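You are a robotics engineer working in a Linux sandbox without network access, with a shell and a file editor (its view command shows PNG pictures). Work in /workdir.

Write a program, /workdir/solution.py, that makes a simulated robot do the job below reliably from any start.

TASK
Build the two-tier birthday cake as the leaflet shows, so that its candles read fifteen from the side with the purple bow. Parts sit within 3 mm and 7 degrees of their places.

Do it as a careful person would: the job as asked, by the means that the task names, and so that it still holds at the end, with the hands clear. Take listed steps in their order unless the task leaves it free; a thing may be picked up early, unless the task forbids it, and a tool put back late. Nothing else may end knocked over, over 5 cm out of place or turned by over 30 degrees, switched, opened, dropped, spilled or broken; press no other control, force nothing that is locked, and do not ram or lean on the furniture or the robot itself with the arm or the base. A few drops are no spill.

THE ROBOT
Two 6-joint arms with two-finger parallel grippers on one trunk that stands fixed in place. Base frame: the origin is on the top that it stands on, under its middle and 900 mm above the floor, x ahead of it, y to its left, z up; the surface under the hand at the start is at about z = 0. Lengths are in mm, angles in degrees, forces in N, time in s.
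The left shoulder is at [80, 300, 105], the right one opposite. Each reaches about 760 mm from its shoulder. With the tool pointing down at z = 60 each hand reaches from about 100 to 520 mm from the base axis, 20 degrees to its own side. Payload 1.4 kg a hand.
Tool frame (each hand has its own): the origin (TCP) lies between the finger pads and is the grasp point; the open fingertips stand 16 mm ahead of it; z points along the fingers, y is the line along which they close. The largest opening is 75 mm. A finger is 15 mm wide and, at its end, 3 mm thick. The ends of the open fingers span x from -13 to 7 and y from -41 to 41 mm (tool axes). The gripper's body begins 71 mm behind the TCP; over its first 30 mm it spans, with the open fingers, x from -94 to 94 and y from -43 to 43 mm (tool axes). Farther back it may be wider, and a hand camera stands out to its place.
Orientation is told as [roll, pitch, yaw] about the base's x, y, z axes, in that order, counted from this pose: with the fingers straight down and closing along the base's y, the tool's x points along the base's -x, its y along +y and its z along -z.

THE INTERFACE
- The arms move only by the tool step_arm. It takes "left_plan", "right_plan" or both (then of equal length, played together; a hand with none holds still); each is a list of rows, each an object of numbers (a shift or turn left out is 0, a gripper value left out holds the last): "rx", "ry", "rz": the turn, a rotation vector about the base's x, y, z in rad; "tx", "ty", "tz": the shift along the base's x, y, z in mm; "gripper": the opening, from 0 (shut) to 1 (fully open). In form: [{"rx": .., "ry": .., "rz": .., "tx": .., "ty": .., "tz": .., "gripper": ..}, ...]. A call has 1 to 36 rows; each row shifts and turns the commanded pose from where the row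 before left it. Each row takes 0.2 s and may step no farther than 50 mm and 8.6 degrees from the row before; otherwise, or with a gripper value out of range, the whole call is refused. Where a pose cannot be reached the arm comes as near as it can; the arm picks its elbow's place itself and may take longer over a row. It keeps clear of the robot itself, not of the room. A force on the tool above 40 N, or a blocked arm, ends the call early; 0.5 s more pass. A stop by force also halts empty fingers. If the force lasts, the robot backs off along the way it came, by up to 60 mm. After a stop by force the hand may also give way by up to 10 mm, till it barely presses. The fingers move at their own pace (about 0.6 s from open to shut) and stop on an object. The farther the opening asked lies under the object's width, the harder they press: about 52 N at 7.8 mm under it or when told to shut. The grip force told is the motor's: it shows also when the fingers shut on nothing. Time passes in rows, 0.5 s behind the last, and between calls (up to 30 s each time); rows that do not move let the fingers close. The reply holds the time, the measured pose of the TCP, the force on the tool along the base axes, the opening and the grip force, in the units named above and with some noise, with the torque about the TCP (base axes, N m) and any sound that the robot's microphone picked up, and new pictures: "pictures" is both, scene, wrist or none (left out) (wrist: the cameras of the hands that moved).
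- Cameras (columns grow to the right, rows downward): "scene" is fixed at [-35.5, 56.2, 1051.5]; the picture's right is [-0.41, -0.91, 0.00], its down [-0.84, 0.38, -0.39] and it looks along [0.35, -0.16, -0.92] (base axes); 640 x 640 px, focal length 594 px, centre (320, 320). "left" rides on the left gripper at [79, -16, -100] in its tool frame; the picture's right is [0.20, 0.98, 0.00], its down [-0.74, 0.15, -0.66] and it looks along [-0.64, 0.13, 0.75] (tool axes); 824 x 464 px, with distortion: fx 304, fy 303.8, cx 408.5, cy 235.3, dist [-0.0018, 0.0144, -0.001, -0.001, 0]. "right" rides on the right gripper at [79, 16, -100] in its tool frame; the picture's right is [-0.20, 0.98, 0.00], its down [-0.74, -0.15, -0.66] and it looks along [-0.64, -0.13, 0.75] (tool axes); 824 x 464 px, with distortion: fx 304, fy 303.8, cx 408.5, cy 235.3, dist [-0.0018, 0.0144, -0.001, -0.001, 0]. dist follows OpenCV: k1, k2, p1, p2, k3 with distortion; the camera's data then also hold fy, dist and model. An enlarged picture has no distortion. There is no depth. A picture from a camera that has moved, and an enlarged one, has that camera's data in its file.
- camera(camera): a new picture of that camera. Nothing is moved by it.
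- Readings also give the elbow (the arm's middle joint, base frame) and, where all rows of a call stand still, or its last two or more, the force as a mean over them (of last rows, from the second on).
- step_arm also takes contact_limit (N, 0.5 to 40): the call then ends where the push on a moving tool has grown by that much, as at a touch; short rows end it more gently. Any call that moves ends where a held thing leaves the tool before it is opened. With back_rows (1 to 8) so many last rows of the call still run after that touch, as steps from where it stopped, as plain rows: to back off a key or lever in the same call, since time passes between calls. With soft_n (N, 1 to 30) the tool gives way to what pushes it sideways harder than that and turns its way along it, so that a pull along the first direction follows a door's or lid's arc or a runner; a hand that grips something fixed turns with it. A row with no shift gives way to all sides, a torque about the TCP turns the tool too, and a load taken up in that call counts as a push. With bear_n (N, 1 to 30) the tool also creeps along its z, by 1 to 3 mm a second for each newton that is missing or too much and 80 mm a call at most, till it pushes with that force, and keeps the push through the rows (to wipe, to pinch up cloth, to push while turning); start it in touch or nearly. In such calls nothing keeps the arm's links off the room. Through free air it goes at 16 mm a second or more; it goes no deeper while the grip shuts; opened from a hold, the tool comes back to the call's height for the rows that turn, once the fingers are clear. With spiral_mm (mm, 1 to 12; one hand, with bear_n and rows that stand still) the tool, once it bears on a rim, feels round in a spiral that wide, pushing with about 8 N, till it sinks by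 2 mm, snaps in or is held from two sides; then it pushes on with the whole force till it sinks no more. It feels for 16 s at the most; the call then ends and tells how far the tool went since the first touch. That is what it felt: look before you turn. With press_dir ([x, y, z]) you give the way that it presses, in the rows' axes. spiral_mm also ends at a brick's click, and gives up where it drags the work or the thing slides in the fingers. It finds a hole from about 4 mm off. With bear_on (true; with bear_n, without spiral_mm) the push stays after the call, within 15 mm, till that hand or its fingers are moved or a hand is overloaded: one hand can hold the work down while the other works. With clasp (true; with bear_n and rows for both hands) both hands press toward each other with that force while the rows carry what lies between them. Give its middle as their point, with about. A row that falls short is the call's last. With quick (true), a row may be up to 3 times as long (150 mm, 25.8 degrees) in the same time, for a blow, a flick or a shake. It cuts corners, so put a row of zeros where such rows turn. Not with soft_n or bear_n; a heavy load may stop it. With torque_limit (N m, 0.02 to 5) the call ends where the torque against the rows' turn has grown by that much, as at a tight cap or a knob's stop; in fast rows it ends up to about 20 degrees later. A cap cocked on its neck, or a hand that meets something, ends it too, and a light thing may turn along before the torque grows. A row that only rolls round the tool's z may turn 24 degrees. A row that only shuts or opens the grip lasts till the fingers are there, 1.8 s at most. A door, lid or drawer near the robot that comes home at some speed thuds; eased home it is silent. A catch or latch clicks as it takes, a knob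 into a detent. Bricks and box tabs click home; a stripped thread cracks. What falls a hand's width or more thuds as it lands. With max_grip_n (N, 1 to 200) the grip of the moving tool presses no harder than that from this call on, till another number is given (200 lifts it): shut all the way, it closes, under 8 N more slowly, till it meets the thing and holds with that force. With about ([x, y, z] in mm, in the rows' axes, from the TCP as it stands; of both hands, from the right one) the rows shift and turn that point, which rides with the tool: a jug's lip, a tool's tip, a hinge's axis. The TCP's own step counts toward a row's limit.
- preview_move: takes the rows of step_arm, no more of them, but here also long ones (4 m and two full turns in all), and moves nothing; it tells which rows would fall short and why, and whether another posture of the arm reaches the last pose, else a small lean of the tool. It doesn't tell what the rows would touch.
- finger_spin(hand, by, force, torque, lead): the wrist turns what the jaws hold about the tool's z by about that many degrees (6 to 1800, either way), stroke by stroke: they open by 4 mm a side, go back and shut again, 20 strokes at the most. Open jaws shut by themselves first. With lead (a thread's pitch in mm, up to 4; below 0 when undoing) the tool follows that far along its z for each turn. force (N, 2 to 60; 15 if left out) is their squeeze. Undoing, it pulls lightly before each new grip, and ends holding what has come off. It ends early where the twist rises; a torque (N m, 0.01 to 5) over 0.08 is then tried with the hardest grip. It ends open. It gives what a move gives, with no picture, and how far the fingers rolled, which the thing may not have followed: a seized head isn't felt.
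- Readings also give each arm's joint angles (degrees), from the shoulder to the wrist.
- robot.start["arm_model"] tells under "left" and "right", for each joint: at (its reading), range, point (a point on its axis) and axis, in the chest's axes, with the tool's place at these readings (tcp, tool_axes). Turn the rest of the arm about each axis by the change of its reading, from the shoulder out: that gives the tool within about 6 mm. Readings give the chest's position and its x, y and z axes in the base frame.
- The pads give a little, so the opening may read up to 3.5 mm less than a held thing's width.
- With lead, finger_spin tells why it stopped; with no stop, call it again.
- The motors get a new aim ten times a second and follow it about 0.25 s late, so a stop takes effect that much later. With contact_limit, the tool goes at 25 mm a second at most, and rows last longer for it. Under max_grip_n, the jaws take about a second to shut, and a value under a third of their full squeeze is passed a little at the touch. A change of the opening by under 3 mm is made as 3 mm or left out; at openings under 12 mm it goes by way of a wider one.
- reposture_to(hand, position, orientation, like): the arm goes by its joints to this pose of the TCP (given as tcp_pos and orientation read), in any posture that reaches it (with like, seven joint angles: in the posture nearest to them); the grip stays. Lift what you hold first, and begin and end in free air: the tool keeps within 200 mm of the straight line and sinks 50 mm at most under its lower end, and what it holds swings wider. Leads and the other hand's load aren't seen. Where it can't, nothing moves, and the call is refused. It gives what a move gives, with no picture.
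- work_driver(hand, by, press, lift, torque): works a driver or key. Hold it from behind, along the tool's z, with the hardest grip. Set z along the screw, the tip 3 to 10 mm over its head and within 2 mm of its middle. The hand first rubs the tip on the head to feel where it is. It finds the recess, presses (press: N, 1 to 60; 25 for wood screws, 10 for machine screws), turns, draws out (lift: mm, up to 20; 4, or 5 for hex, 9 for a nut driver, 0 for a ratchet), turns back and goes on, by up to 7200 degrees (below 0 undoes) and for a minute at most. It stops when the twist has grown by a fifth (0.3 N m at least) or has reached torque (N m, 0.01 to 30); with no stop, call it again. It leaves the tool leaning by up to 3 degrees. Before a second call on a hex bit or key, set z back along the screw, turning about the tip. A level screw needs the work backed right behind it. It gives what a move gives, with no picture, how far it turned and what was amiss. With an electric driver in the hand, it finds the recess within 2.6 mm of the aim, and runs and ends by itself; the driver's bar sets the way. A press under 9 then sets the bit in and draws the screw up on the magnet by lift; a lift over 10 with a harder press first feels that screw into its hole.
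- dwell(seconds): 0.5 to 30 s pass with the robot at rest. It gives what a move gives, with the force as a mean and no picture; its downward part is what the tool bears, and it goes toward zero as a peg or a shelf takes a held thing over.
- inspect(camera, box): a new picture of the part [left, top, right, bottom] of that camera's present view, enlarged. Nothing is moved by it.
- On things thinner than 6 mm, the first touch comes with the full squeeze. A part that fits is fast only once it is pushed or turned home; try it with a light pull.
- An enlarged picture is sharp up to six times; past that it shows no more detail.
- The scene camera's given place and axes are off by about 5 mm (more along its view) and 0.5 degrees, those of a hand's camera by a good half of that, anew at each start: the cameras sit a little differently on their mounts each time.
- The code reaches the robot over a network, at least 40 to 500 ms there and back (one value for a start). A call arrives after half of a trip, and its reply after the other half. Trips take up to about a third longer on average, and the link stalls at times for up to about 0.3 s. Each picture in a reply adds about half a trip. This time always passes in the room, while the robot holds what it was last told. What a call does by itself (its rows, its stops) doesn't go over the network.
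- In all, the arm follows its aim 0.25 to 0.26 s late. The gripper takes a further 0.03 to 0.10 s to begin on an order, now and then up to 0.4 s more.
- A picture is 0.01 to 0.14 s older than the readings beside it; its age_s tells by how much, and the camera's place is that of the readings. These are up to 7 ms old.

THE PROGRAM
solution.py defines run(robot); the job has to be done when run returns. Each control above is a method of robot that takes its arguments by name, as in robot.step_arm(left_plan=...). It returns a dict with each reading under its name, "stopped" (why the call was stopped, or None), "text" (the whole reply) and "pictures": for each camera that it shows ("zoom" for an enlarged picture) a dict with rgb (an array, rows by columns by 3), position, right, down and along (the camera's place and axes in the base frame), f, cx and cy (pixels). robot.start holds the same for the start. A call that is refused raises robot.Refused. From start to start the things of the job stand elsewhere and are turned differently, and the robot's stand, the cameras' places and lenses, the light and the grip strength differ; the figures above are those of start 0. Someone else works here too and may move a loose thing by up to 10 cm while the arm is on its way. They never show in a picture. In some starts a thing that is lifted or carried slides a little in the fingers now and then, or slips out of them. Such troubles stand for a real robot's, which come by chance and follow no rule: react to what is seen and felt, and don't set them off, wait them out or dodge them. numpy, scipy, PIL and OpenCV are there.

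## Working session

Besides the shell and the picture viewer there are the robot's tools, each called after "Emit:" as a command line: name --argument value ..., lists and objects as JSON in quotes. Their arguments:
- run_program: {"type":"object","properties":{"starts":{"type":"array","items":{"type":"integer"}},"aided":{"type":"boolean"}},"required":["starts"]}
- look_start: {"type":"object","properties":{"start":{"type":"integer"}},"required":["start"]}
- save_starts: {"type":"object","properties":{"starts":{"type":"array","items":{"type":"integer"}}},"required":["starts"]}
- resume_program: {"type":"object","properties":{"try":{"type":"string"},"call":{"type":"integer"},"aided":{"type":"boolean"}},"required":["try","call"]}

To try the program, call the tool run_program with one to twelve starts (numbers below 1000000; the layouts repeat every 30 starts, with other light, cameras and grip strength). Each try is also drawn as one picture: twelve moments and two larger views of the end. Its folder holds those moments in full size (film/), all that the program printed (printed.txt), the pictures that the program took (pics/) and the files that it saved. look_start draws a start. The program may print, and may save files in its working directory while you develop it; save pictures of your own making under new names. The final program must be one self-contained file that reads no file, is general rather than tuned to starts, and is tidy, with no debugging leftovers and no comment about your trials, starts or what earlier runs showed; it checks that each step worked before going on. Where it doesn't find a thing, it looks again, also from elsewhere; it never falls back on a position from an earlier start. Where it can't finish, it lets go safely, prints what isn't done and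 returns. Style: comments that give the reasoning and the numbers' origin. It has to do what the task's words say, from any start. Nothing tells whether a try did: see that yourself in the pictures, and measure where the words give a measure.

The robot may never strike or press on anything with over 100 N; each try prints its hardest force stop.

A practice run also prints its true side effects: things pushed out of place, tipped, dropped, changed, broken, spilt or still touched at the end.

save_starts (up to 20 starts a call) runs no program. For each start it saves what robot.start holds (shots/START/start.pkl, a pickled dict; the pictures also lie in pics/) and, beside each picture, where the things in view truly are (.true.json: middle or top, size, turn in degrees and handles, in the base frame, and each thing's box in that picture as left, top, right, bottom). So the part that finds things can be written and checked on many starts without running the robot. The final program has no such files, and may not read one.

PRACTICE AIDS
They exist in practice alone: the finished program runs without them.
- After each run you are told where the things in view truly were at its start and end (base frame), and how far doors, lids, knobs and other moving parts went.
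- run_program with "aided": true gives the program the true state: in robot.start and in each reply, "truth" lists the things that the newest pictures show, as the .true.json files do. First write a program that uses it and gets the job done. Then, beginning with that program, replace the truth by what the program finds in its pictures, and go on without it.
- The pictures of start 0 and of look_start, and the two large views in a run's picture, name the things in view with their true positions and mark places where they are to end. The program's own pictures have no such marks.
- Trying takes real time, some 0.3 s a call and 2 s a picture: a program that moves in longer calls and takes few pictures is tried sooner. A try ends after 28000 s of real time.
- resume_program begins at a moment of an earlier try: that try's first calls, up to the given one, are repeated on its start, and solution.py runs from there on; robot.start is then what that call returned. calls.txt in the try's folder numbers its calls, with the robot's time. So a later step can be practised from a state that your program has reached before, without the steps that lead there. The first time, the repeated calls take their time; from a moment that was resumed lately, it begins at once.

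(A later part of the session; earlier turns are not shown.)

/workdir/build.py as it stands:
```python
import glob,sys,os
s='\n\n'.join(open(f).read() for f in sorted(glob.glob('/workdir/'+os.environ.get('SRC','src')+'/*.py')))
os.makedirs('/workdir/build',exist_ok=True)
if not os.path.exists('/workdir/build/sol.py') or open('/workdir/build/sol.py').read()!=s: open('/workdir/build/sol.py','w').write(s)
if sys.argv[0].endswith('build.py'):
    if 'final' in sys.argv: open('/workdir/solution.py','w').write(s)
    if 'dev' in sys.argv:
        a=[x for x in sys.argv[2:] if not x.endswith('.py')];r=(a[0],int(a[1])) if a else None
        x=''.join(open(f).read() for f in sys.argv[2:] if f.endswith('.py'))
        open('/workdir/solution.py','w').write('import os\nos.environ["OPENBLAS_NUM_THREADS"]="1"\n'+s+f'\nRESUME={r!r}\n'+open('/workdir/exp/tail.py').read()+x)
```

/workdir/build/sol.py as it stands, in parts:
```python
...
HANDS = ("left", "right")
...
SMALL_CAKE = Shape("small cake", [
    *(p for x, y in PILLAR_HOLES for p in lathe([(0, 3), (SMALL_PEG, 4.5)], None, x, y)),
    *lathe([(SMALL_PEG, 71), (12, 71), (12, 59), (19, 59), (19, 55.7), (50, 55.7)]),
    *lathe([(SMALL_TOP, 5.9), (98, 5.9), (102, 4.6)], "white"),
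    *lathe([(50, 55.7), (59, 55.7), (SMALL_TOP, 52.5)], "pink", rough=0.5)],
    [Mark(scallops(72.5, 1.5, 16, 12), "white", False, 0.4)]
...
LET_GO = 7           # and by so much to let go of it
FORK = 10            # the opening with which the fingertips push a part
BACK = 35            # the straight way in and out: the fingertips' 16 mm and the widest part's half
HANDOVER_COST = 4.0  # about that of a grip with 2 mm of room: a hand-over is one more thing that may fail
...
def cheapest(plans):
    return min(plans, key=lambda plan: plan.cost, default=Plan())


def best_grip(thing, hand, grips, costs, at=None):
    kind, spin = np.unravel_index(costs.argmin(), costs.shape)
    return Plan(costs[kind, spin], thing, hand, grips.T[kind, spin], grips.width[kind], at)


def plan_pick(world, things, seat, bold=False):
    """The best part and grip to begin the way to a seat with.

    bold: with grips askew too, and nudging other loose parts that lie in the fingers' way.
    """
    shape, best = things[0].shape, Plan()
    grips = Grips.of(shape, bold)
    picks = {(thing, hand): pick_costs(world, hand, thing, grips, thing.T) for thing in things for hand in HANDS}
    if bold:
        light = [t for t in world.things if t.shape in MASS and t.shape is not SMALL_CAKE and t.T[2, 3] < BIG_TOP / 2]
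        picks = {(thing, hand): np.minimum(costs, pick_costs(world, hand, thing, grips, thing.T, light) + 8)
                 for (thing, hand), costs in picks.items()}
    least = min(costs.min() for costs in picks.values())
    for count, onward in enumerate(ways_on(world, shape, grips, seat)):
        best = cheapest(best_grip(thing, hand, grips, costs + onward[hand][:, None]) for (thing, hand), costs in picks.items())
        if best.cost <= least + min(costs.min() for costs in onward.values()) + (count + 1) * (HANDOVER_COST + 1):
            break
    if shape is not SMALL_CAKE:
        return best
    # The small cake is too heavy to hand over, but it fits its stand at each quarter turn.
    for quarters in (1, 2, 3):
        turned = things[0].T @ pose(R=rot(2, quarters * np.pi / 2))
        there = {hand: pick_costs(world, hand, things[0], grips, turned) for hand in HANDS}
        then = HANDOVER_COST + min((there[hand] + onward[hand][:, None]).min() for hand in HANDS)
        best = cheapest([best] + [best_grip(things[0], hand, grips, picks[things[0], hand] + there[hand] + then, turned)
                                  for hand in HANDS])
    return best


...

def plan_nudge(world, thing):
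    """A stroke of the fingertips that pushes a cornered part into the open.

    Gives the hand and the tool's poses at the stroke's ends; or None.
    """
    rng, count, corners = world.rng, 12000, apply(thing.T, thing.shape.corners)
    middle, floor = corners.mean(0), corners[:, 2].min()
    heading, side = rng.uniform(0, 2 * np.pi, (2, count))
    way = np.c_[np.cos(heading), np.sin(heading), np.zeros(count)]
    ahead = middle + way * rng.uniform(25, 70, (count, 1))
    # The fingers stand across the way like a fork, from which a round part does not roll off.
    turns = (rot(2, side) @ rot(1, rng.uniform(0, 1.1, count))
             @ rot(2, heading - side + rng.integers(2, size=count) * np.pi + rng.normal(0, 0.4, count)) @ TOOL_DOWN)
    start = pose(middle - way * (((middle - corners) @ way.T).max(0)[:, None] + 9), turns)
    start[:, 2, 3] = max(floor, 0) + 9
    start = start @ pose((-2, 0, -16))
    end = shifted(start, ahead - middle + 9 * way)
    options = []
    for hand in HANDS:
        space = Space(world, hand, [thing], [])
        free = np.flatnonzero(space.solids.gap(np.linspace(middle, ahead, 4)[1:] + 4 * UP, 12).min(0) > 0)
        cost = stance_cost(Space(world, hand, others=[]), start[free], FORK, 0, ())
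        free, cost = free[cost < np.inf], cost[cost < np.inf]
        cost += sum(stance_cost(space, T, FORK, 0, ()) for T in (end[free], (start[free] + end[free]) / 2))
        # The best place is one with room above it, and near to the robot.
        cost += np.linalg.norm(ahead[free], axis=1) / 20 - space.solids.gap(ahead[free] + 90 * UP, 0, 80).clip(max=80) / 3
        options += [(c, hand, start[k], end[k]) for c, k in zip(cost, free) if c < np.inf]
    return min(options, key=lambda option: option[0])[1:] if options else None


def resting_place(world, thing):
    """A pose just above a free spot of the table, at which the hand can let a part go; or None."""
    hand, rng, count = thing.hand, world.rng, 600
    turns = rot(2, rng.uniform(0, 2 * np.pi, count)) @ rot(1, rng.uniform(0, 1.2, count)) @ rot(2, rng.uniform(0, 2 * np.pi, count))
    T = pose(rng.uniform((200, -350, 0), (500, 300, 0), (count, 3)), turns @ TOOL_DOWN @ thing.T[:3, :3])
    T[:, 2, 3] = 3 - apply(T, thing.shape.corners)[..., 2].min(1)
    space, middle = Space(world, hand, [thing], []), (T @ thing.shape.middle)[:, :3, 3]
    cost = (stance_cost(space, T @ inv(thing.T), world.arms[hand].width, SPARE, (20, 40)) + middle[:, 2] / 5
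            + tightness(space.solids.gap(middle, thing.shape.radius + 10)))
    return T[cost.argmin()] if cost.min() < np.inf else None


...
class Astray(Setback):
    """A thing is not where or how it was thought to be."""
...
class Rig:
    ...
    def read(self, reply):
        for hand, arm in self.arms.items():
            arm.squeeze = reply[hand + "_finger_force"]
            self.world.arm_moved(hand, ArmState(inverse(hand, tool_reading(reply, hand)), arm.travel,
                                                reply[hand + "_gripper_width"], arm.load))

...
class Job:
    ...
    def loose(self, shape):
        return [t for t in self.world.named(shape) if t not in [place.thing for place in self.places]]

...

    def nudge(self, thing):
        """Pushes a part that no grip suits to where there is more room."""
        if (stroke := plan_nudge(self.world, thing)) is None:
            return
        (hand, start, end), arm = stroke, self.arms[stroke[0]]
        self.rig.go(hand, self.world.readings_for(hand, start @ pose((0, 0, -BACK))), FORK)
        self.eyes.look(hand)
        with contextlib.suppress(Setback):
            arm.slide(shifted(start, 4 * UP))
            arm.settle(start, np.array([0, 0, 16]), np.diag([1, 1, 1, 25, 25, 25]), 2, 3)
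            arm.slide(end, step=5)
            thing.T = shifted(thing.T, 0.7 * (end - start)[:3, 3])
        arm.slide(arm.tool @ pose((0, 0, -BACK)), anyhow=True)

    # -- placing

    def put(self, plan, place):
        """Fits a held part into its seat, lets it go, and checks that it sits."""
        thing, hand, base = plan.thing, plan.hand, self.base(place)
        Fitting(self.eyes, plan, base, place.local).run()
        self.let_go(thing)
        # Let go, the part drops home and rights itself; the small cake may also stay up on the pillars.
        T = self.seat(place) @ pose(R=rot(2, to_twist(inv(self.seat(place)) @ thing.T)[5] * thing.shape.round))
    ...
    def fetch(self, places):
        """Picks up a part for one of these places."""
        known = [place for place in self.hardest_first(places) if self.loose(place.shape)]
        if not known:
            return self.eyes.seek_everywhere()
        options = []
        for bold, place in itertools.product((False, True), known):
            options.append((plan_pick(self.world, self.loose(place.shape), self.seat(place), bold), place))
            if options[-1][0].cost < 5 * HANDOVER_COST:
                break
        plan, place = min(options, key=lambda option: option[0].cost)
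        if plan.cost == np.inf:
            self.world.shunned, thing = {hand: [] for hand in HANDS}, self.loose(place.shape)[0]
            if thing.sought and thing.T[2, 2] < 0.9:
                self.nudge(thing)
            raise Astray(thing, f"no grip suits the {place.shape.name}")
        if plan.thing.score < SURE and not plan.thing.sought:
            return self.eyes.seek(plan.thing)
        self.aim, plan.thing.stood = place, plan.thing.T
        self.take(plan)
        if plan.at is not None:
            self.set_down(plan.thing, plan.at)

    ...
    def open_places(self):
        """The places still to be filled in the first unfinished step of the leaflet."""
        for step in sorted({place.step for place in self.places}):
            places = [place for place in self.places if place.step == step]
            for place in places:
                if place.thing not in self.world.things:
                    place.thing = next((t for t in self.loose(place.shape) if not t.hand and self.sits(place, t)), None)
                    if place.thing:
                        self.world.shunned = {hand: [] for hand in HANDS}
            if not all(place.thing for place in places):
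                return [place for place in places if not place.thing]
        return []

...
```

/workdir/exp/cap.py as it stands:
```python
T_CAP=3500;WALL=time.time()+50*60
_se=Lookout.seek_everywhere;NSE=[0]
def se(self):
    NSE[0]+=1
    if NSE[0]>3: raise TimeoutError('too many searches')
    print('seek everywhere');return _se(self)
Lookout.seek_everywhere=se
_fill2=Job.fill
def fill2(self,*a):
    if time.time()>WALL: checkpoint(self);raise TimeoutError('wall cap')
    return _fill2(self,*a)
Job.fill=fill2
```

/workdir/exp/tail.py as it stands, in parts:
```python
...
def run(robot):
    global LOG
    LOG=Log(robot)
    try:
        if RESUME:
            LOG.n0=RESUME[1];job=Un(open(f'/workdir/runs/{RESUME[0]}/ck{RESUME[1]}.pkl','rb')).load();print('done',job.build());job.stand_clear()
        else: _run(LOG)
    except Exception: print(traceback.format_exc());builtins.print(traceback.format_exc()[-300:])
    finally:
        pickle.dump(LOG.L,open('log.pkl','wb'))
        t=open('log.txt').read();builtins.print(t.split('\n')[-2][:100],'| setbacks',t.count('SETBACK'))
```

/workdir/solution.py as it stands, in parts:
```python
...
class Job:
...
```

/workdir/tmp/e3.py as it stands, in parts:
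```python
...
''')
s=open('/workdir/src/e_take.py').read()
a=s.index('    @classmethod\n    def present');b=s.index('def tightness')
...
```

```bash
cd /workdir; cat > tmp/ed1.py <<'EOF'
import sys,re
sys.path.insert(0,'/workdir')
from ed import sub
s=open('src/e_take.py').read()
a=s.index('def plan_nudge'); b=s.index('def resting_place')
s=s[:a]+s[b:]
s=s.replace('FORK = 10            # the opening with which the fingertips push a part\n','')
s=s.replace('''    if shape is not SMALL_CAKE:
        return best
''','''    if shape is not SMALL_CAKE:
        # A grip that leads nowhere still gets a cornered part out, to be laid down where there is room.
        return cheapest([best] + [best_grip(thing, hand, grips, costs + 7 * HANDOVER_COST)
                                  for (thing, hand), costs in picks.items() if bold and thing.T[2, 2] < 0.9])
''')
open('src/e_take.py','w').write(s)
s=open('src/h_job.py').read()
a=s.index('    def nudge'); b=s.index('    # -- placing')
s=s[:a]+s[b:]
s=s.replace('''            self.world.shunned, thing = {hand: [] for hand in HANDS}, self.loose(place.shape)[0]
            if thing.sought and thing.T[2, 2] < 0.9:
                self.nudge(thing)
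            raise Astray(thing, f"no grip suits the {place.shape.name}")
''','''            self.world.shunned = {hand: [] for hand in HANDS}
            raise Astray(self.loose(place.shape)[0], f"no grip suits the {place.shape.name}")
''')
open('src/h_job.py','w').write(s)
EOF
python3 tmp/ed1.py; grep -n "nudge\|FORK" src/*.py exp/tail.py; sed -i 's/50\*60/72*60/' exp/cap.py; python3 build.py; python3 tmp/names.py build/sol.py; cat exp/tail.py; cat src/f_move.py
```

```text
unused local key in genexpr
unused local key in genexpr
unused local colour in part
unused local M in squeezed
unused local colour in lathe
unused local x in lathe
unused local y in lathe
unused local rough in lathe
unused local step in border
unused local width in gripper_solids
unused local k in genexpr
unused local shapes in named
unused local without in solids
unused local arms in solids
unused local plank in find_landmarks
unused local votes in colour_merit
unused local turns in tries_with
unused local tested in find_parts
unused local tree in grow
unused local width in present
unused local spins in present
unused local other in crowding
unused local width in crowding
unused local world in ways_on
unused local seat in ways_on
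unused local light in plan_pick
unused local turned in plan_pick
unused local then in plan_pick
unused local at in path_along
unused local known in find_missing
unused local step in open_places
unused globals ['FINGER', 'RAIL_HOLES', '_', 'run', 'thick', 'x', 'y']
unknown attrs ['Refused', 'equations', 'preview_move', 'reposture_to', 'start', 'step_arm', 'vertices']
unused methods []
unused attrs ['edges', 'surprise']


# ======================================================== development tail
import os, pickle, time, traceback, builtins, sys
NAMES={'pillar':'white cake pillar','red rose':'red rose pick','yellow rose':'yellow rose pick','crown':'gold crown topper','candle 1':'purple one candle','candle 5':'purple five candle','small cake':'small pink cake','large cake':'large pink cake'}
np.set_printoptions(linewidth=200,suppress=True,precision=2)
class Log:
    def __init__(s,robot): s.r=robot;s.start=robot.start;s.Refused=robot.Refused;s.L=[('start',{},s.slim(robot.start))];s.t=robot.start['time'];s.n0=0;s.truth=[]
    def slim(s,r): return dict(r,pictures={c:{k:v for k,v in p.items() if k!='rgb'} for c,p in r['pictures'].items()})
    def __getattr__(s,n):
        if n.startswith('__'): raise AttributeError(n)
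        def f(**k):
            r=getattr(s.r,n)(**k);s.L.append((n,k,s.slim(r)));s.t=r.get('time',s.t)
            if r['pictures']: s.truth=r.get('truth',[]);s.npic=s.__dict__.get('npic',0)+1
            return r
        return f
LOG=None;T_CAP=3000
def print(*a):
    with open('log.txt','a') as f: builtins.print(f'[{len(LOG.L)-1+LOG.n0} t{LOG.t:.0f} c{time.process_time():.0f}]',*a,file=f)
SHAPES={x.name:x for x in (BIG_CAKE,LEAFLET,*BOARDS.values(),*STATIONS,BOTTLE)}
CLASSES={c.__name__:c for c in (Job,Lookout,Place,Rig,Arm,World,Thing,View,ArmState,Plan,Solids,Lines)}
class Pk(pickle.Pickler):
    def persistent_id(s,o):
        if isinstance(o,Shape): return 'S'+o.name
        if isinstance(o,Log): return 'R'
        if isinstance(o,type) and CLASSES.get(o.__name__) is o: return 'C'+o.__name__
class Un(pickle.Unpickler):
    def persistent_load(s,p): return SHAPES[p[1:]] if p[0]=='S' else CLASSES[p[1:]] if p[0]=='C' else LOG
def dump(o,f):
    with open(f,'wb') as h: Pk(h).dump(o)
def checkpoint(job):
    n=len(LOG.L)-1+LOG.n0;v=job.rig.views;job.rig.views=v[-2:];dump(job,f'ck{n}.pkl');job.rig.views=v;print('checkpoint',n)
_measure=World.measure
SEEN=[]
def measure(self,view,thing,guess=None,need=0.5):
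    l=_measure(self,view,thing,guess,need)
    if getattr(view,'verbose',False) and thing.shape.name in NAMES:
        T=self.where(thing,view.arms);c=(T@thing.shape.middle)[:3,3];tt=[t for t in getattr(view,'truth',[]) if t['name']==NAMES[thing.shape.name]];e=''
        if tt:
            t=min(tt,key=lambda t:np.linalg.norm(c-t['centre']));e=f"err {(c-t['centre']).round(1)} tilt {np.arccos(min(1,T[2,2]))/DEG:.0f}/{t['tilt']}"
        if l is not None and (thing.shape is not BIG_CAKE or l.share<.65):
            print('  see',view.hand[0],thing.shape.name,thing.hand or '',f'{l.share:.2f} n{l.count}/{l.whole} s{l.surprise:.1f}',(l.twist*[1,1,1,57,57,57]).round(1),e)
            if thing.shape is not BIG_CAKE and (l.share<.75 or thing.shape is SMALL_CAKE and (thing.hand or c[2]>150)): save_crop(view,l)
    return l
def save_crop(view,l,size=200):
    lo=l.pixels.min(0);hi=l.pixels.max(0);c=(lo+hi)/2;w=(hi-lo).max()*.65+14;s=size/(2*w)
    M=np.array([[s,0,size/2-s*c[0]],[0,s,size/2-s*c[1]]]);im=cv2.warpAffine(view.rgb,M,(size,size),flags=cv2.INTER_CUBIC)
    for p,t in zip(l.pixels,l.trust):
        a=M@np.r_[p,1];cv2.circle(im,(int(a[0]*16),int(a[1]*16)),13,(0,255,0) if t>.6 else (255,0,255),-1,cv2.LINE_AA,4)
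    os.makedirs('crops',exist_ok=True);cv2.imwrite(f'crops/{len(LOG.L)-1+LOG.n0:04d}_{len(os.listdir("crops")):03d}_{view.hand[0]}_{l.share*100:.0f}.jpg',im[...,::-1])
World.measure=measure
_look=Lookout.look
def look(self,hand,*things):
    p=self.rig.picture
    def picture(h):
        v=p(h);v.verbose=True;v.truth=LOG.truth;return v
    self.rig.picture=picture
    try: return _look(self,hand,*things)
    finally: del self.rig.picture
Lookout.look=look
def traced(owner,name,fmt):
    f=getattr(owner,name) if owner else globals()[name]
    def g(*a,**k):
        t=time.process_time();r=f(*a,**k);print(name,fmt(r,*a),f'({time.process_time()-t:.0f}s)');return r
    setattr(owner,name,g) if owner else globals().__setitem__(name,g)
def leanof(T): return f"lean {np.arccos(np.clip(-T[2,2],-1,1))/DEG:.0f}"
def fplan(p,*a): return f"{p.thing.shape.name} {p.hand} cost {p.cost:.1f} w{p.width:.0f} z{p.grip[2,3]:.0f} {leanof(p.grip)} at {None if p.at is None else p.at[:3,3].round()}" if p.hand else 'none'
traced(None,'plan_pick',lambda p,*a:fplan(p)+(f" from {p.thing.T[:3,3].round()} tilt {np.arccos(p.thing.T[2,2])/DEG:.0f}" if p.hand else ''));traced(None,'plan_held',fplan)
traced(Lookout,'find_missing',lambda r,*a:[(t.shape.name,round(float(t.score),2),(t.T@t.shape.middle)[:3,3].round().astype(int).tolist(),round(np.arccos(np.clip(t.T[2,2],-1,1))/DEG)) for t in r])
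traced(Arm,'shut',lambda r,arm,*a:(arm.state.width,arm.squeeze));traced(Arm,'shut_gently',lambda r,arm,*a:(arm.state.width,arm.squeeze))
traced(Arm,'poke',lambda r,arm,goal,tip,*a:((apply(arm.tool,tip[None])-apply(goal,tip[None]))[0].round(1),LOG.L[-1][2][arm.hand+'_force']))
traced(Lookout,'gauge',lambda r,e,t,h,sp,*b:(''.join(sorted(c[0] for c in r)) or 'FAIL')+(' doubt %.2f'%e.world.tip_doubt(t,b[0]) if b else ''));traced(Lookout,'refind',lambda r,e,t,*a:round(float(rate(t,r)[0]),2));traced(Lookout,'seek',lambda r,e,t:t.shape.name);traced(Fitting,'change_side',lambda r,*a:r)
_let_go=Job.let_go
def let_go(self,thing):
    print('let go',(inv(self.seat(self.aim))@self.world.where(thing))[:3,3].round(1),LOG.L[-1][2][thing.hand+'_force']);_let_go(self,thing)
Job.let_go=let_go
_sits=Job.sits
def sits(self,place,thing):
    off=inv(self.seat(place)@thing.shape.middle)@self.world.where(thing)@thing.shape.middle;r=_sits(self,place,thing)
    if np.linalg.norm(off[:3,3])<20: print('sits',thing.shape.name,r,off[:3,3].round(1),'tilt %.1f'%(angle_between(off[:3,2],UP)/DEG),'' if thing.shape.round else 'yaw %.1f'%(to_twist(off)[5]/DEG))
    return r
Job.sits=sits
_may=Arm.first_barred
def may(self,path):
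    r=_may(self,path)
    if r is not None: print('refused',self.hand,(r/DEG).round(),LOG.L[-1][2]['text'].split('(')[-1][:80])
    return r
Arm.first_barred=may
_fill=Job.fill
def fill(self,*a):
    if LOG.t>T_CAP: raise TimeoutError('time cap')
    checkpoint(self);return _fill(self,*a)
Job.fill=fill
_Sb=Setback.__init__
def sb(self,*a):
    Exception.__init__(self,*a);print('SETBACK',*a)
Setback.__init__=sb
_run=run
def run(robot):
    global LOG
    LOG=Log(robot)
    try:
        if RESUME:
            LOG.n0=RESUME[1];job=Un(open(f'/workdir/runs/{RESUME[0]}/ck{RESUME[1]}.pkl','rb')).load();print('done',job.build());job.stand_clear()
        else: _run(LOG)
    except Exception: print(traceback.format_exc());builtins.print(traceback.format_exc()[-300:])
    finally:
        pickle.dump(LOG.L,open('log.pkl','wb'))
        t=open('log.txt').read();builtins.print(t.split('\n')[-2][:100],'| setbacks',t.count('SETBACK'))
# ---------------------------------------------------------------- moving

class Setback(Exception):
    """A step did not work. What follows is to look again and plan anew."""


class Astray(Setback):
    """A thing is not where or how it was thought to be."""

    def __init__(self, thing, message):
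        super().__init__(message)
        self.thing = thing


# Fitted to the differences between aims and readings. A joint yields by SAG for each N m of a
# load, and by OWN_SAG for each N m of the arm's weight. It stays put till its aim is ahead by
# FRICTION, and by BINDING more for each N m that it bears.
SAG = np.array([0.7, 0.55, 0.7, 4.2, 5.0, 0]) * DEG
OWN_SAG = np.array([0, 0.03, 0.03, 0, 0.4, 0]) * DEG
FRICTION = np.array([0.36, 0.28, 0.2, 0.66, 0.58, 0.66]) * DEG
BINDING = np.array([0, 0.12, 0.15, 0.38, 1.15, 0]) * DEG
JOINT_SETS = [list(s) for n in (1, 2, 3, 6) for s in itertools.combinations(range(6), n)]


def tool_reading(reply, hand):
    R = Rotation.from_euler("xyz", reply[hand + "_orientation"], degrees=True).as_matrix()
    return pose(reply[hand + "_tcp_pos"], R @ TOOL_DOWN)


def steps_of(poses):
    """The shifts and turns, in the base's axes, that lead from each pose to the next."""
    turns = Rotation.from_matrix(poses[1:, :3, :3] @ poses[:-1, :3, :3].transpose(0, 2, 1)).as_rotvec()
    return np.hstack([np.diff(poses[:, :3, 3], axis=0), turns])


def rows_of(steps):
    return [dict(zip(("tx", "ty", "tz", "rx", "ry", "rz"), map(float, step))) for step in steps]


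def rows_needed(steps):
    """In rows of 47 mm and 8.2 degrees: a little under the interface's limits."""
    return np.maximum(np.linalg.norm(steps[:, :3], axis=1) / 47, np.linalg.norm(steps[:, 3:], axis=1) / (8.2 * DEG))


class Arm:
    """One arm: it turns wanted joint readings into rows, and makes up for the joints' friction."""

    def __init__(self, rig, hand):
        self.rig, self.hand, self.aim = rig, hand, tool_reading(rig.robot.start, hand)
        self.lead, self.travel, self.squeeze = np.zeros(6), np.zeros(6), 0.0
        self.extra = np.zeros((2, 6))      # each joint's sag and friction beyond the model's, as learned on the spot

    @property
    def load(self):
        return sum(MASS[t.shape] for t in self.rig.world.things if t.hand == self.hand)

    @property
    def state(self):
        return self.rig.world.arms[self.hand]

    @property
    def tool(self):
        return self.rig.world.tool(self.hand)

    def send(self, steps, width=None, **options):
        for first in range(0, len(steps), 36):
            rows = rows_of(steps[first:first + 36])
            if width is not None:
                rows[0]["gripper"] = float(np.clip(width / 75, 0, 1))
            reply = self.rig.robot.step_arm(**{self.hand + "_plan": rows}, **options)
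            self.rig.read(reply)
            if reply["stopped"] or "out of reach" in reply["text"]:
                self.take_bearings(reply)
                raise Setback(f"the {self.hand} arm stopped: {reply['stopped'] or 'out of reach'}")
        return reply

    def take_bearings(self, reply):
        """After a stop the aim is the measured pose. After a shortfall it has to be made so."""
        self.aim, self.lead, self.extra = tool_reading(reply, self.hand), np.zeros(6), np.zeros((2, 6))
        if not reply["stopped"]:
            self.rig.world.shunned[self.hand].append(self.state.q)
            with contextlib.suppress(self.rig.robot.Refused):
                self.rig.read(self.rig.robot.reposture_to(
                    hand=self.hand, position=reply[self.hand + "_tcp_pos"], orientation=reply[self.hand + "_orientation"],
                    like=reply[self.hand + "_joint angles"]))

    def aim_for(self, q):
        """The joints' aims that bring them to readings q: ahead by their friction, and up by their sag."""
        own, whole = weight_torques(q, 0), weight_torques(q, self.load)
        friction = FRICTION + BINDING * np.abs(whole) + self.extra[1]
        aim = q + friction * self.lead - SAG * (whole - own) - OWN_SAG * own + self.extra[0]
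        return np.clip(aim, JOINT_MIN + DEG, JOINT_MAX - DEG)

    def check_aim(self):
        """Where the robot has cut a move short, its aim has stayed behind too.

        In free air, friction and sag account for a miss of 2 degrees at most.
        """
        if np.abs(inverse(self.hand, self.aim) - self.aim_for(self.state.q)).max() > 2.1 * DEG:
            self.aim = forward(self.hand, self.aim_for(self.state.q))

    def follow(self, path, width=None):
        """Goes through readings, a row for each."""
        aims, before = [], self.state.q
        for q in path:
            self.lead = np.clip(self.lead + (q - before) / (0.1 * DEG), -1, 1)
            self.travel = np.clip(self.travel + (q - before) / (0.5 * DEG), -1, 1)
            aims.append(self.aim_for(q))
            before = q
        poses = np.concatenate([self.aim[None], forward(self.hand, np.array(aims))])
        steps = steps_of(poses)
        parts = np.maximum(np.ceil(rows_needed(steps)), 1).astype(int)
        self.aim = poses[-1]
        reply = self.send(np.vstack([np.repeat(steps / parts[:, None], parts, axis=0), np.zeros((1, 6))]), width)
        # Near itself the robot may cut a slow move short without a word.
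        if len(path) < 12 and np.linalg.norm((forward(self.hand, path[-1]) - forward(self.hand, self.state.q))[:3, 3]) > 25:
            self.take_bearings(reply)

    def path_along(self, legs, pace=1.0):
        """A route's readings row by row, easing into and out of each leg so that no corner is cut."""
        path = []
        for leg in legs:
            count = max(1.5 * rows_needed(steps_of(forward(self.hand, leg))).max() * (len(leg) - 1),
                        np.abs(leg[-1] - leg[0]).max() / (8 * DEG))
            u = np.linspace(0, 1, int(count / pace) + 3)[1:]
            at = (u - 0.5 * np.sin(2 * np.pi * u) / (2 * np.pi)) * (len(leg) - 1)
            path.append(np.array([np.interp(at, range(len(leg)), joint) for joint in leg.T]).T)
        return np.vstack(path)

    def first_barred(self, path):
        """Asks the robot, which has its own idea of how near an arm may come to the rest of it.

        Gives the first posture that it would not reach, or None.
        """
        path = path[np.linspace(0, len(path) - 1, min(len(path), 36)).astype(int)]
        rows = rows_of(steps_of(np.concatenate([self.aim[None], forward(self.hand, path)])))
        try:
            short = re.search(r"fall short: row (\d+)", self.rig.robot.preview_move(**{self.hand + "_plan": rows})["text"])
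        except self.rig.robot.Refused:
            return None
        return path[int(short[1]) - 1] if short else None

    def readings_for(self, tool):
        """The readings at a nearby pose of the tool, with the play that the way there takes up."""
        world, q = self.rig.world, self.state.q
        for _ in range(2):
            q = world.readings_for(self.hand, tool, self.load,
                                   np.clip(self.travel + (q - self.state.q) / (0.5 * DEG), -1, 1), 1)
        return q

    def slide(self, goal, width=None, step=9.0, anyhow=False):
        """Takes the tool straight to a pose, `step` mm a row; the other arm makes way if need be.

        anyhow: for a retreat, which is made as far as the joints' limits allow.
        """
        start = self.tool
        twist = to_twist(inv(start) @ goal)
        count = int(max(np.linalg.norm(twist[:3]), 200 * np.linalg.norm(twist[3:])) / step) + 1
        path = self.readings_for(start @ from_twist(np.linspace(0, 1, count + 1)[1:, None] * twist))
        if not anyhow and joint_room(path).min() < min(joint_room(self.state.q), 0) - DEG:
            raise Setback(f"the {self.hand} arm would pass a joint's limit")
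        path = np.clip(path, JOINT_MIN + DEG, JOINT_MAX - DEG)
        if self.first_barred(path) is not None:
            with contextlib.suppress(Setback):
                self.rig.make_way(OTHER[self.hand])
        self.follow(path, width)

    def shift_joints(self, change):
        """Moves some joints a little; gives what they fell short by. The others are eased, so that they stay."""
        wanted, moved = self.state.q + change, change != 0
        self.lead = np.where(moved, np.sign(change), 0.3 * self.lead)
        self.follow([wanted])
        return (wanted - self.state.q) * moved

    def effects(self, point):
        """6 x 6: how each joint shifts a point of the tool and turns the tool, in the base's axes."""
        return joint_twists(self.hand, self.rig.world.true_joints(self.hand, self.state), pose(apply(self.tool, point[None])[0]))

    def settle(self, goal, point, weights, within, tries):
        """Corrects the tool's pose till the weighted miss of a point on it is `within` of its goal.

        A joint that is moved lands some 0.2 degrees off, so the fewest that will do are moved.
        """
        for left in range(tries, -1, -1):
            miss = weights @ steps_of(np.array([self.tool @ pose(point), goal @ pose(point)]))[0]
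            if np.linalg.norm(miss) < within or not left:
                return np.linalg.norm(miss)
            J, changes = weights @ self.effects(point), np.zeros((len(JOINT_SETS), 6))
            least, most = np.minimum(JOINT_MIN + 2 * DEG - self.state.q, 0), np.maximum(JOINT_MAX - 2 * DEG - self.state.q, 0)
            for change, joints in zip(changes, JOINT_SETS):
                change[joints] = np.linalg.solve(J[:, joints].T @ J[:, joints] + 100 * np.eye(len(joints)), J[:, joints].T @ miss)
            changes = np.clip(changes, least, most)
            expected = ((changes @ J.T - miss) ** 2).sum(1) + (0.12 * DEG) ** 2 * (changes != 0) @ (J ** 2).sum(0)
            change = changes[expected.argmin()]
            short = np.clip(self.shift_joints(change), -0.8 * DEG, 0.8 * DEG)
            self.extra = np.clip(self.extra + [0.35 * short, 0.15 * short * np.sign(change)],
                                 np.array([[-1.5], [-0.3]]) * DEG, np.array([[1.5], [0.6]]) * DEG)

    def dip(self, point, drop):
        """Lowers a point of the tool by the shoulder alone, so that the other joints' friction keeps the aim true."""
        self.shift_joints(np.eye(6)[1] * -drop / self.effects(point)[2, 1])

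    def poke(self, goal, tip, lever, within, past):
        """Dips a held part's tip so far past its goal at a hole's mouth, from 5.5 mm above.

        What counts is the miss that is left where the shoulder's arc comes down to the goal's
        height. lever: how far from the tip a turn's error tells.
        """
        arc, mouth = self.effects(tip)[:, 1], apply(goal, tip[None])[0]
        arc = arc / arc[2]
        weights = np.diag([1, 1, 0, lever, lever, lever]) @ (np.eye(6) - np.outer(arc, np.eye(6)[2]))
        weights[2, 2] = 0.12
        self.settle(pose(mouth) @ from_twist(5.5 * arc) @ pose(-mouth) @ goal, tip, weights, within, 8)
        self.dip(tip, apply(self.tool, tip[None])[0, 2] - mouth[2] + past)

    def open_to(self, width):
        self.send(np.zeros((2, 6)), width)

    def shut(self):
        self.send(np.zeros((6, 6)), 0, max_grip_n=25)

    def shut_gently(self):
        """Grips the small cake's 12 mm dowel. That takes 4.5 N, at which it is 10 mm thick; from 7 N on it is dented.

        The limit on the force is passed at the touch, so the fingers start from right beside the dowel.
        They move in steps of 3 mm, and one more step would crush it. So the limit follows the force
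        down as the cake yields, which keeps them where they are. A grip that has come out too weak or
        too hard is not put right but begun anew, once the cake has rested.
        """
        self.open_to(19)
        for _ in range(8):
            self.send(np.zeros((3, 6)), 12.4, max_grip_n=200)
            with contextlib.suppress(Setback):
                for limit in (10, 6, 3.5):
                    self.send(np.zeros((1, 6)), 0 if limit == 10 else None, max_grip_n=limit)
                    if self.squeeze > limit + 9:
                        raise Setback("the grip is too hard")
                if self.state.width < (10.15 if self.squeeze > 5 else 9.95):
                    return
            self.send(np.zeros((20, 6)), 19, max_grip_n=200)

    def holds(self):
        return self.state.width > 0.8 and self.squeeze > 1.5


class Rig:
    """Both arms with their cameras, and the filter that they feed."""

    def __init__(self, robot):
        self.robot, self.arms = robot, {}
        self.world = World({hand: ArmState(inverse(hand, tool_reading(robot.start, hand)), np.zeros(6),
                                           robot.start[hand + "_gripper_width"]) for hand in HANDS})
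        self.arms = {hand: Arm(self, hand) for hand in HANDS}
        self.views = [View(hand, robot.start["pictures"][hand], self.world.arms) for hand in HANDS]

    def read(self, reply):
        for hand, arm in self.arms.items():
            arm.squeeze = reply[hand + "_finger_force"]
            self.world.arm_moved(hand, ArmState(inverse(hand, tool_reading(reply, hand)), arm.travel,
                                                reply[hand + "_gripper_width"], arm.load))

    def picture(self, hand):
        # A row that stands still lets the arm come to rest, and gives readings along with the picture.
        reply = self.robot.step_arm(**{hand + "_plan": [{"tx": 0}]}, pictures="wrist")
        self.read(reply)
        self.views = self.views[-35:] + [View(hand, reply["pictures"][hand], self.world.arms)]
        return self.views[-1]

    def space(self, hand, extra=()):
        other = OTHER[hand]
        return Space(self.world, hand, others=[self.world.arm_solids(other, self.world.arms[other]), *extra])

    def go(self, hand, q, width=None, extra=(), ask=True):
        """Takes an arm to readings q by a clear route. With `ask`, the other arm makes way if need be."""
        arm = self.arms[hand]
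        arm.check_aim()
        level = any(t.hand == hand and t.shape is SMALL_CAKE for t in self.world.things)
        wide, alone = max(arm.state.width, width or 0), Space(self.world, hand, others=list(extra))
        start = np.clip(arm.state.q, USEFUL_MIN + 2.5 * DEG, JOINT_MAX - 2.5 * DEG)
        for attempt in range(4):
            if ask and (attempt or self.space(hand, extra).gap(q[None], wide)[0] < alone.gap(q[None], wide, MARGIN)[0] - 2):
                self.make_way(OTHER[hand], [*extra, self.world.arm_solids(hand, ArmState(q, 0, wide))], extra)
            space = self.space(hand, extra)
            legs = (level_route(space, wide, *self.world.chain_at(hand, np.array([start, q]), space.load)[0]) if level
                    else route(space, wide, start, q))
            if legs is not None:
                path = arm.path_along(legs, 0.5 if level else 1)
                if (barred := arm.first_barred(path)) is None:
                    arm.extra = np.zeros((2, 6))
                    arm.follow(path, width)
                    return arm.check_aim()
                self.world.shunned[hand].append(barred)
            elif attempt or not ask:
                break
        self.world.shunned[hand] += [q] * ask
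        raise Setback(f"no clear route for the {hand} arm")

    def make_way(self, hand, clear_of=(), extra=()):
        """Parks an empty hand, farther out if the first place is too near to these solids."""
        state = self.world.arms[hand]
        park = PARKS[hand][Space(self.world, hand, others=list(clear_of)).gap(PARKS[hand], state.width, 50).argmax()]
        if not any(t.hand == hand for t in self.world.things) and np.abs(state.q - park).max() > 5 * DEG:
            self.go(hand, park, extra=extra, ask=False)

    def stand_back(self):
        """Parks both hands. One may be in the other's way, so each has two goes."""
        for hand in HANDS * 2:
            with contextlib.suppress(Setback):
                self.make_way(hand)
```

```bash
cd /workdir; for d in runs/053*; do echo $d $(tail -n 30 $d/log.txt | grep '^\[' | tail -n 1 | cut -c1-40); done; grep -v "  see" runs/053_start267/log.txt | grep "sits.*True" | cut -c1-60; nproc
```

```text
runs/053_start240 [540 t989 c138] Traceback (most recent c
runs/053_start243 [554 t885 c130] Traceback (most recent c
runs/053_start247 [557 t1151 c112] Traceback (most recent
runs/053_start248 [506 t953 c103] Traceback (most recent c
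runs/053_start250 [499 t1015 c104] Traceback (most recent
runs/053_start253 [439 t950 c127] Traceback (most recent c
runs/053_start257 [560 t999 c135] Traceback (most recent c
runs/053_start260 [545 t1017 c126] Traceback (most recent
runs/053_start262 [706 t1295 c128] Traceback (most recent
runs/053_start264 [525 t911 c123] Not done: red rose, red
runs/053_start267 [599 t972 c107] Traceback (most recent c
runs/053_start269 [540 t1046 c130] Traceback (most recent
[109 t265 c65] sits pillar True [ 0.6  0.4 -0.9] tilt 0.4 
[109 t265 c65] sits pillar True [ 0.6  0.4 -0.9] tilt 0.4 
[109 t265 c65] sits pillar True [ 0.6  0.4 -0.9] tilt 0.4 
[152 t322 c69] sits pillar True [-0.4  0.8 -0.8] tilt 0.6 
[152 t322 c69] sits pillar True [-0.4  0.8 -0.8] tilt 0.6 
[152 t322 c69] sits pillar True [-0.4  0.8 -0.8] tilt 0.6 
[194 t375 c72] sits pillar True [ 0.7  0.2 -0.7] tilt 0.3 
[194 t375 c72] sits pillar True [ 0.7  0.2 -0.7] tilt 0.3 
[194 t375 c72] sits pillar True [ 0.7  0.2 -0.7] tilt 0.3 
[230 t417 c74] sits pillar True [ 1.1  0.6 -0.2] tilt 0.3 
[230 t417 c74] sits pillar True [ 1.1  0.6 -0.2] tilt 0.3 
[230 t417 c74] sits pillar True [ 1.1  0.6 -0.2] tilt 0.3 
[268 t467 c77] sits yellow rose True [ 0.5  0.5 -0.7] tilt 0
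[268 t467 c77] sits yellow rose True [ 0.5  0.5 -0.7] tilt 0
[268 t467 c77] sits yellow rose True [ 0.5  0.5 -0.7] tilt 0
[361 t600 c85] sits yellow rose True [ 0.1  0.2 -0.6] tilt 0
[361 t600 c85] sits yellow rose True [ 0.1  0.2 -0.6] tilt 0
[361 t600 c85] sits yellow rose True [ 0.1  0.2 -0.6] tilt 0
[448 t748 c95] sits red rose True [-0.5  0.2 -1.9] tilt 0.3 
[448 t748 c95] sits red rose True [-0.5  0.2 -1.9] tilt 0.3 
[448 t748 c95] sits red rose True [-0.5  0.2 -1.9] tilt 0.3 
[504 t832 c98] sits red rose True [-0.2 -0.3 -0.3] tilt 0.4 
[504 t832 c98] sits red rose True [-0.2 -0.3 -0.3] tilt 0.4 
[504 t832 c98] sits red rose True [-0.2 -0.3 -0.3] tilt 0.4 
[550 t903 c105] sits small cake True [-0.2  0.7  0. ] tilt 0
[550 t903 c105] sits small cake True [-0.2  0.7  0. ] tilt 0
[550 t903 c105] sits small cake True [-0.2  0.7  0. ] tilt 0
[599 t972 c107] sits crown True [-0.3  0.1  1.5] tilt 0.1 
[599 t972 c107] sits crown True [-0.3  0.1  1.5] tilt 0.1 
[599 t972 c107] sits crown True [-0.3  0.1  1.5] tilt 0.1 
2
```

```bash
cd /workdir; sed -i 's/72\*60/55*60/' exp/cap.py; cat exp/cap.py > exp/x54.py; cat >> exp/x54.py <<'EOF'
_ji=Job.__init__
def ji(self,robot):
    _ji(self,robot)
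    if int(os.getcwd().split('start')[-1])%30 not in (0,13): self.places=[p for p in self.places if p.step!=3]
Job.__init__=ji
EOF
python3 build.py dev exp/x54.py; python3 -c "import ast;ast.parse(open('solution.py').read())"; tail -n 22 solution.py; rm -rf src_bak_054; cp -r src src_bak_054
```

```text
        else: _run(LOG)
    except Exception: print(traceback.format_exc());builtins.print(traceback.format_exc()[-300:])
    finally:
        pickle.dump(LOG.L,open('log.pkl','wb'))
        t=open('log.txt').read();builtins.print(t.split('\n')[-2][:100],'| setbacks',t.count('SETBACK'))
T_CAP=3500;WALL=time.time()+55*60
_se=Lookout.seek_everywhere;NSE=[0]
def se(self):
    NSE[0]+=1
    if NSE[0]>3: raise TimeoutError('too many searches')
    print('seek everywhere');return _se(self)
Lookout.seek_everywhere=se
_fill2=Job.fill
def fill2(self,*a):
    if time.time()>WALL: checkpoint(self);raise TimeoutError('wall cap')
    return _fill2(self,*a)
Job.fill=fill2
_ji=Job.__init__
def ji(self,robot):
    _ji(self,robot)
    if int(os.getcwd().split('start')[-1])%30 not in (0,13): self.places=[p for p in self.places if p.step!=3]
Job.__init__=ji
```

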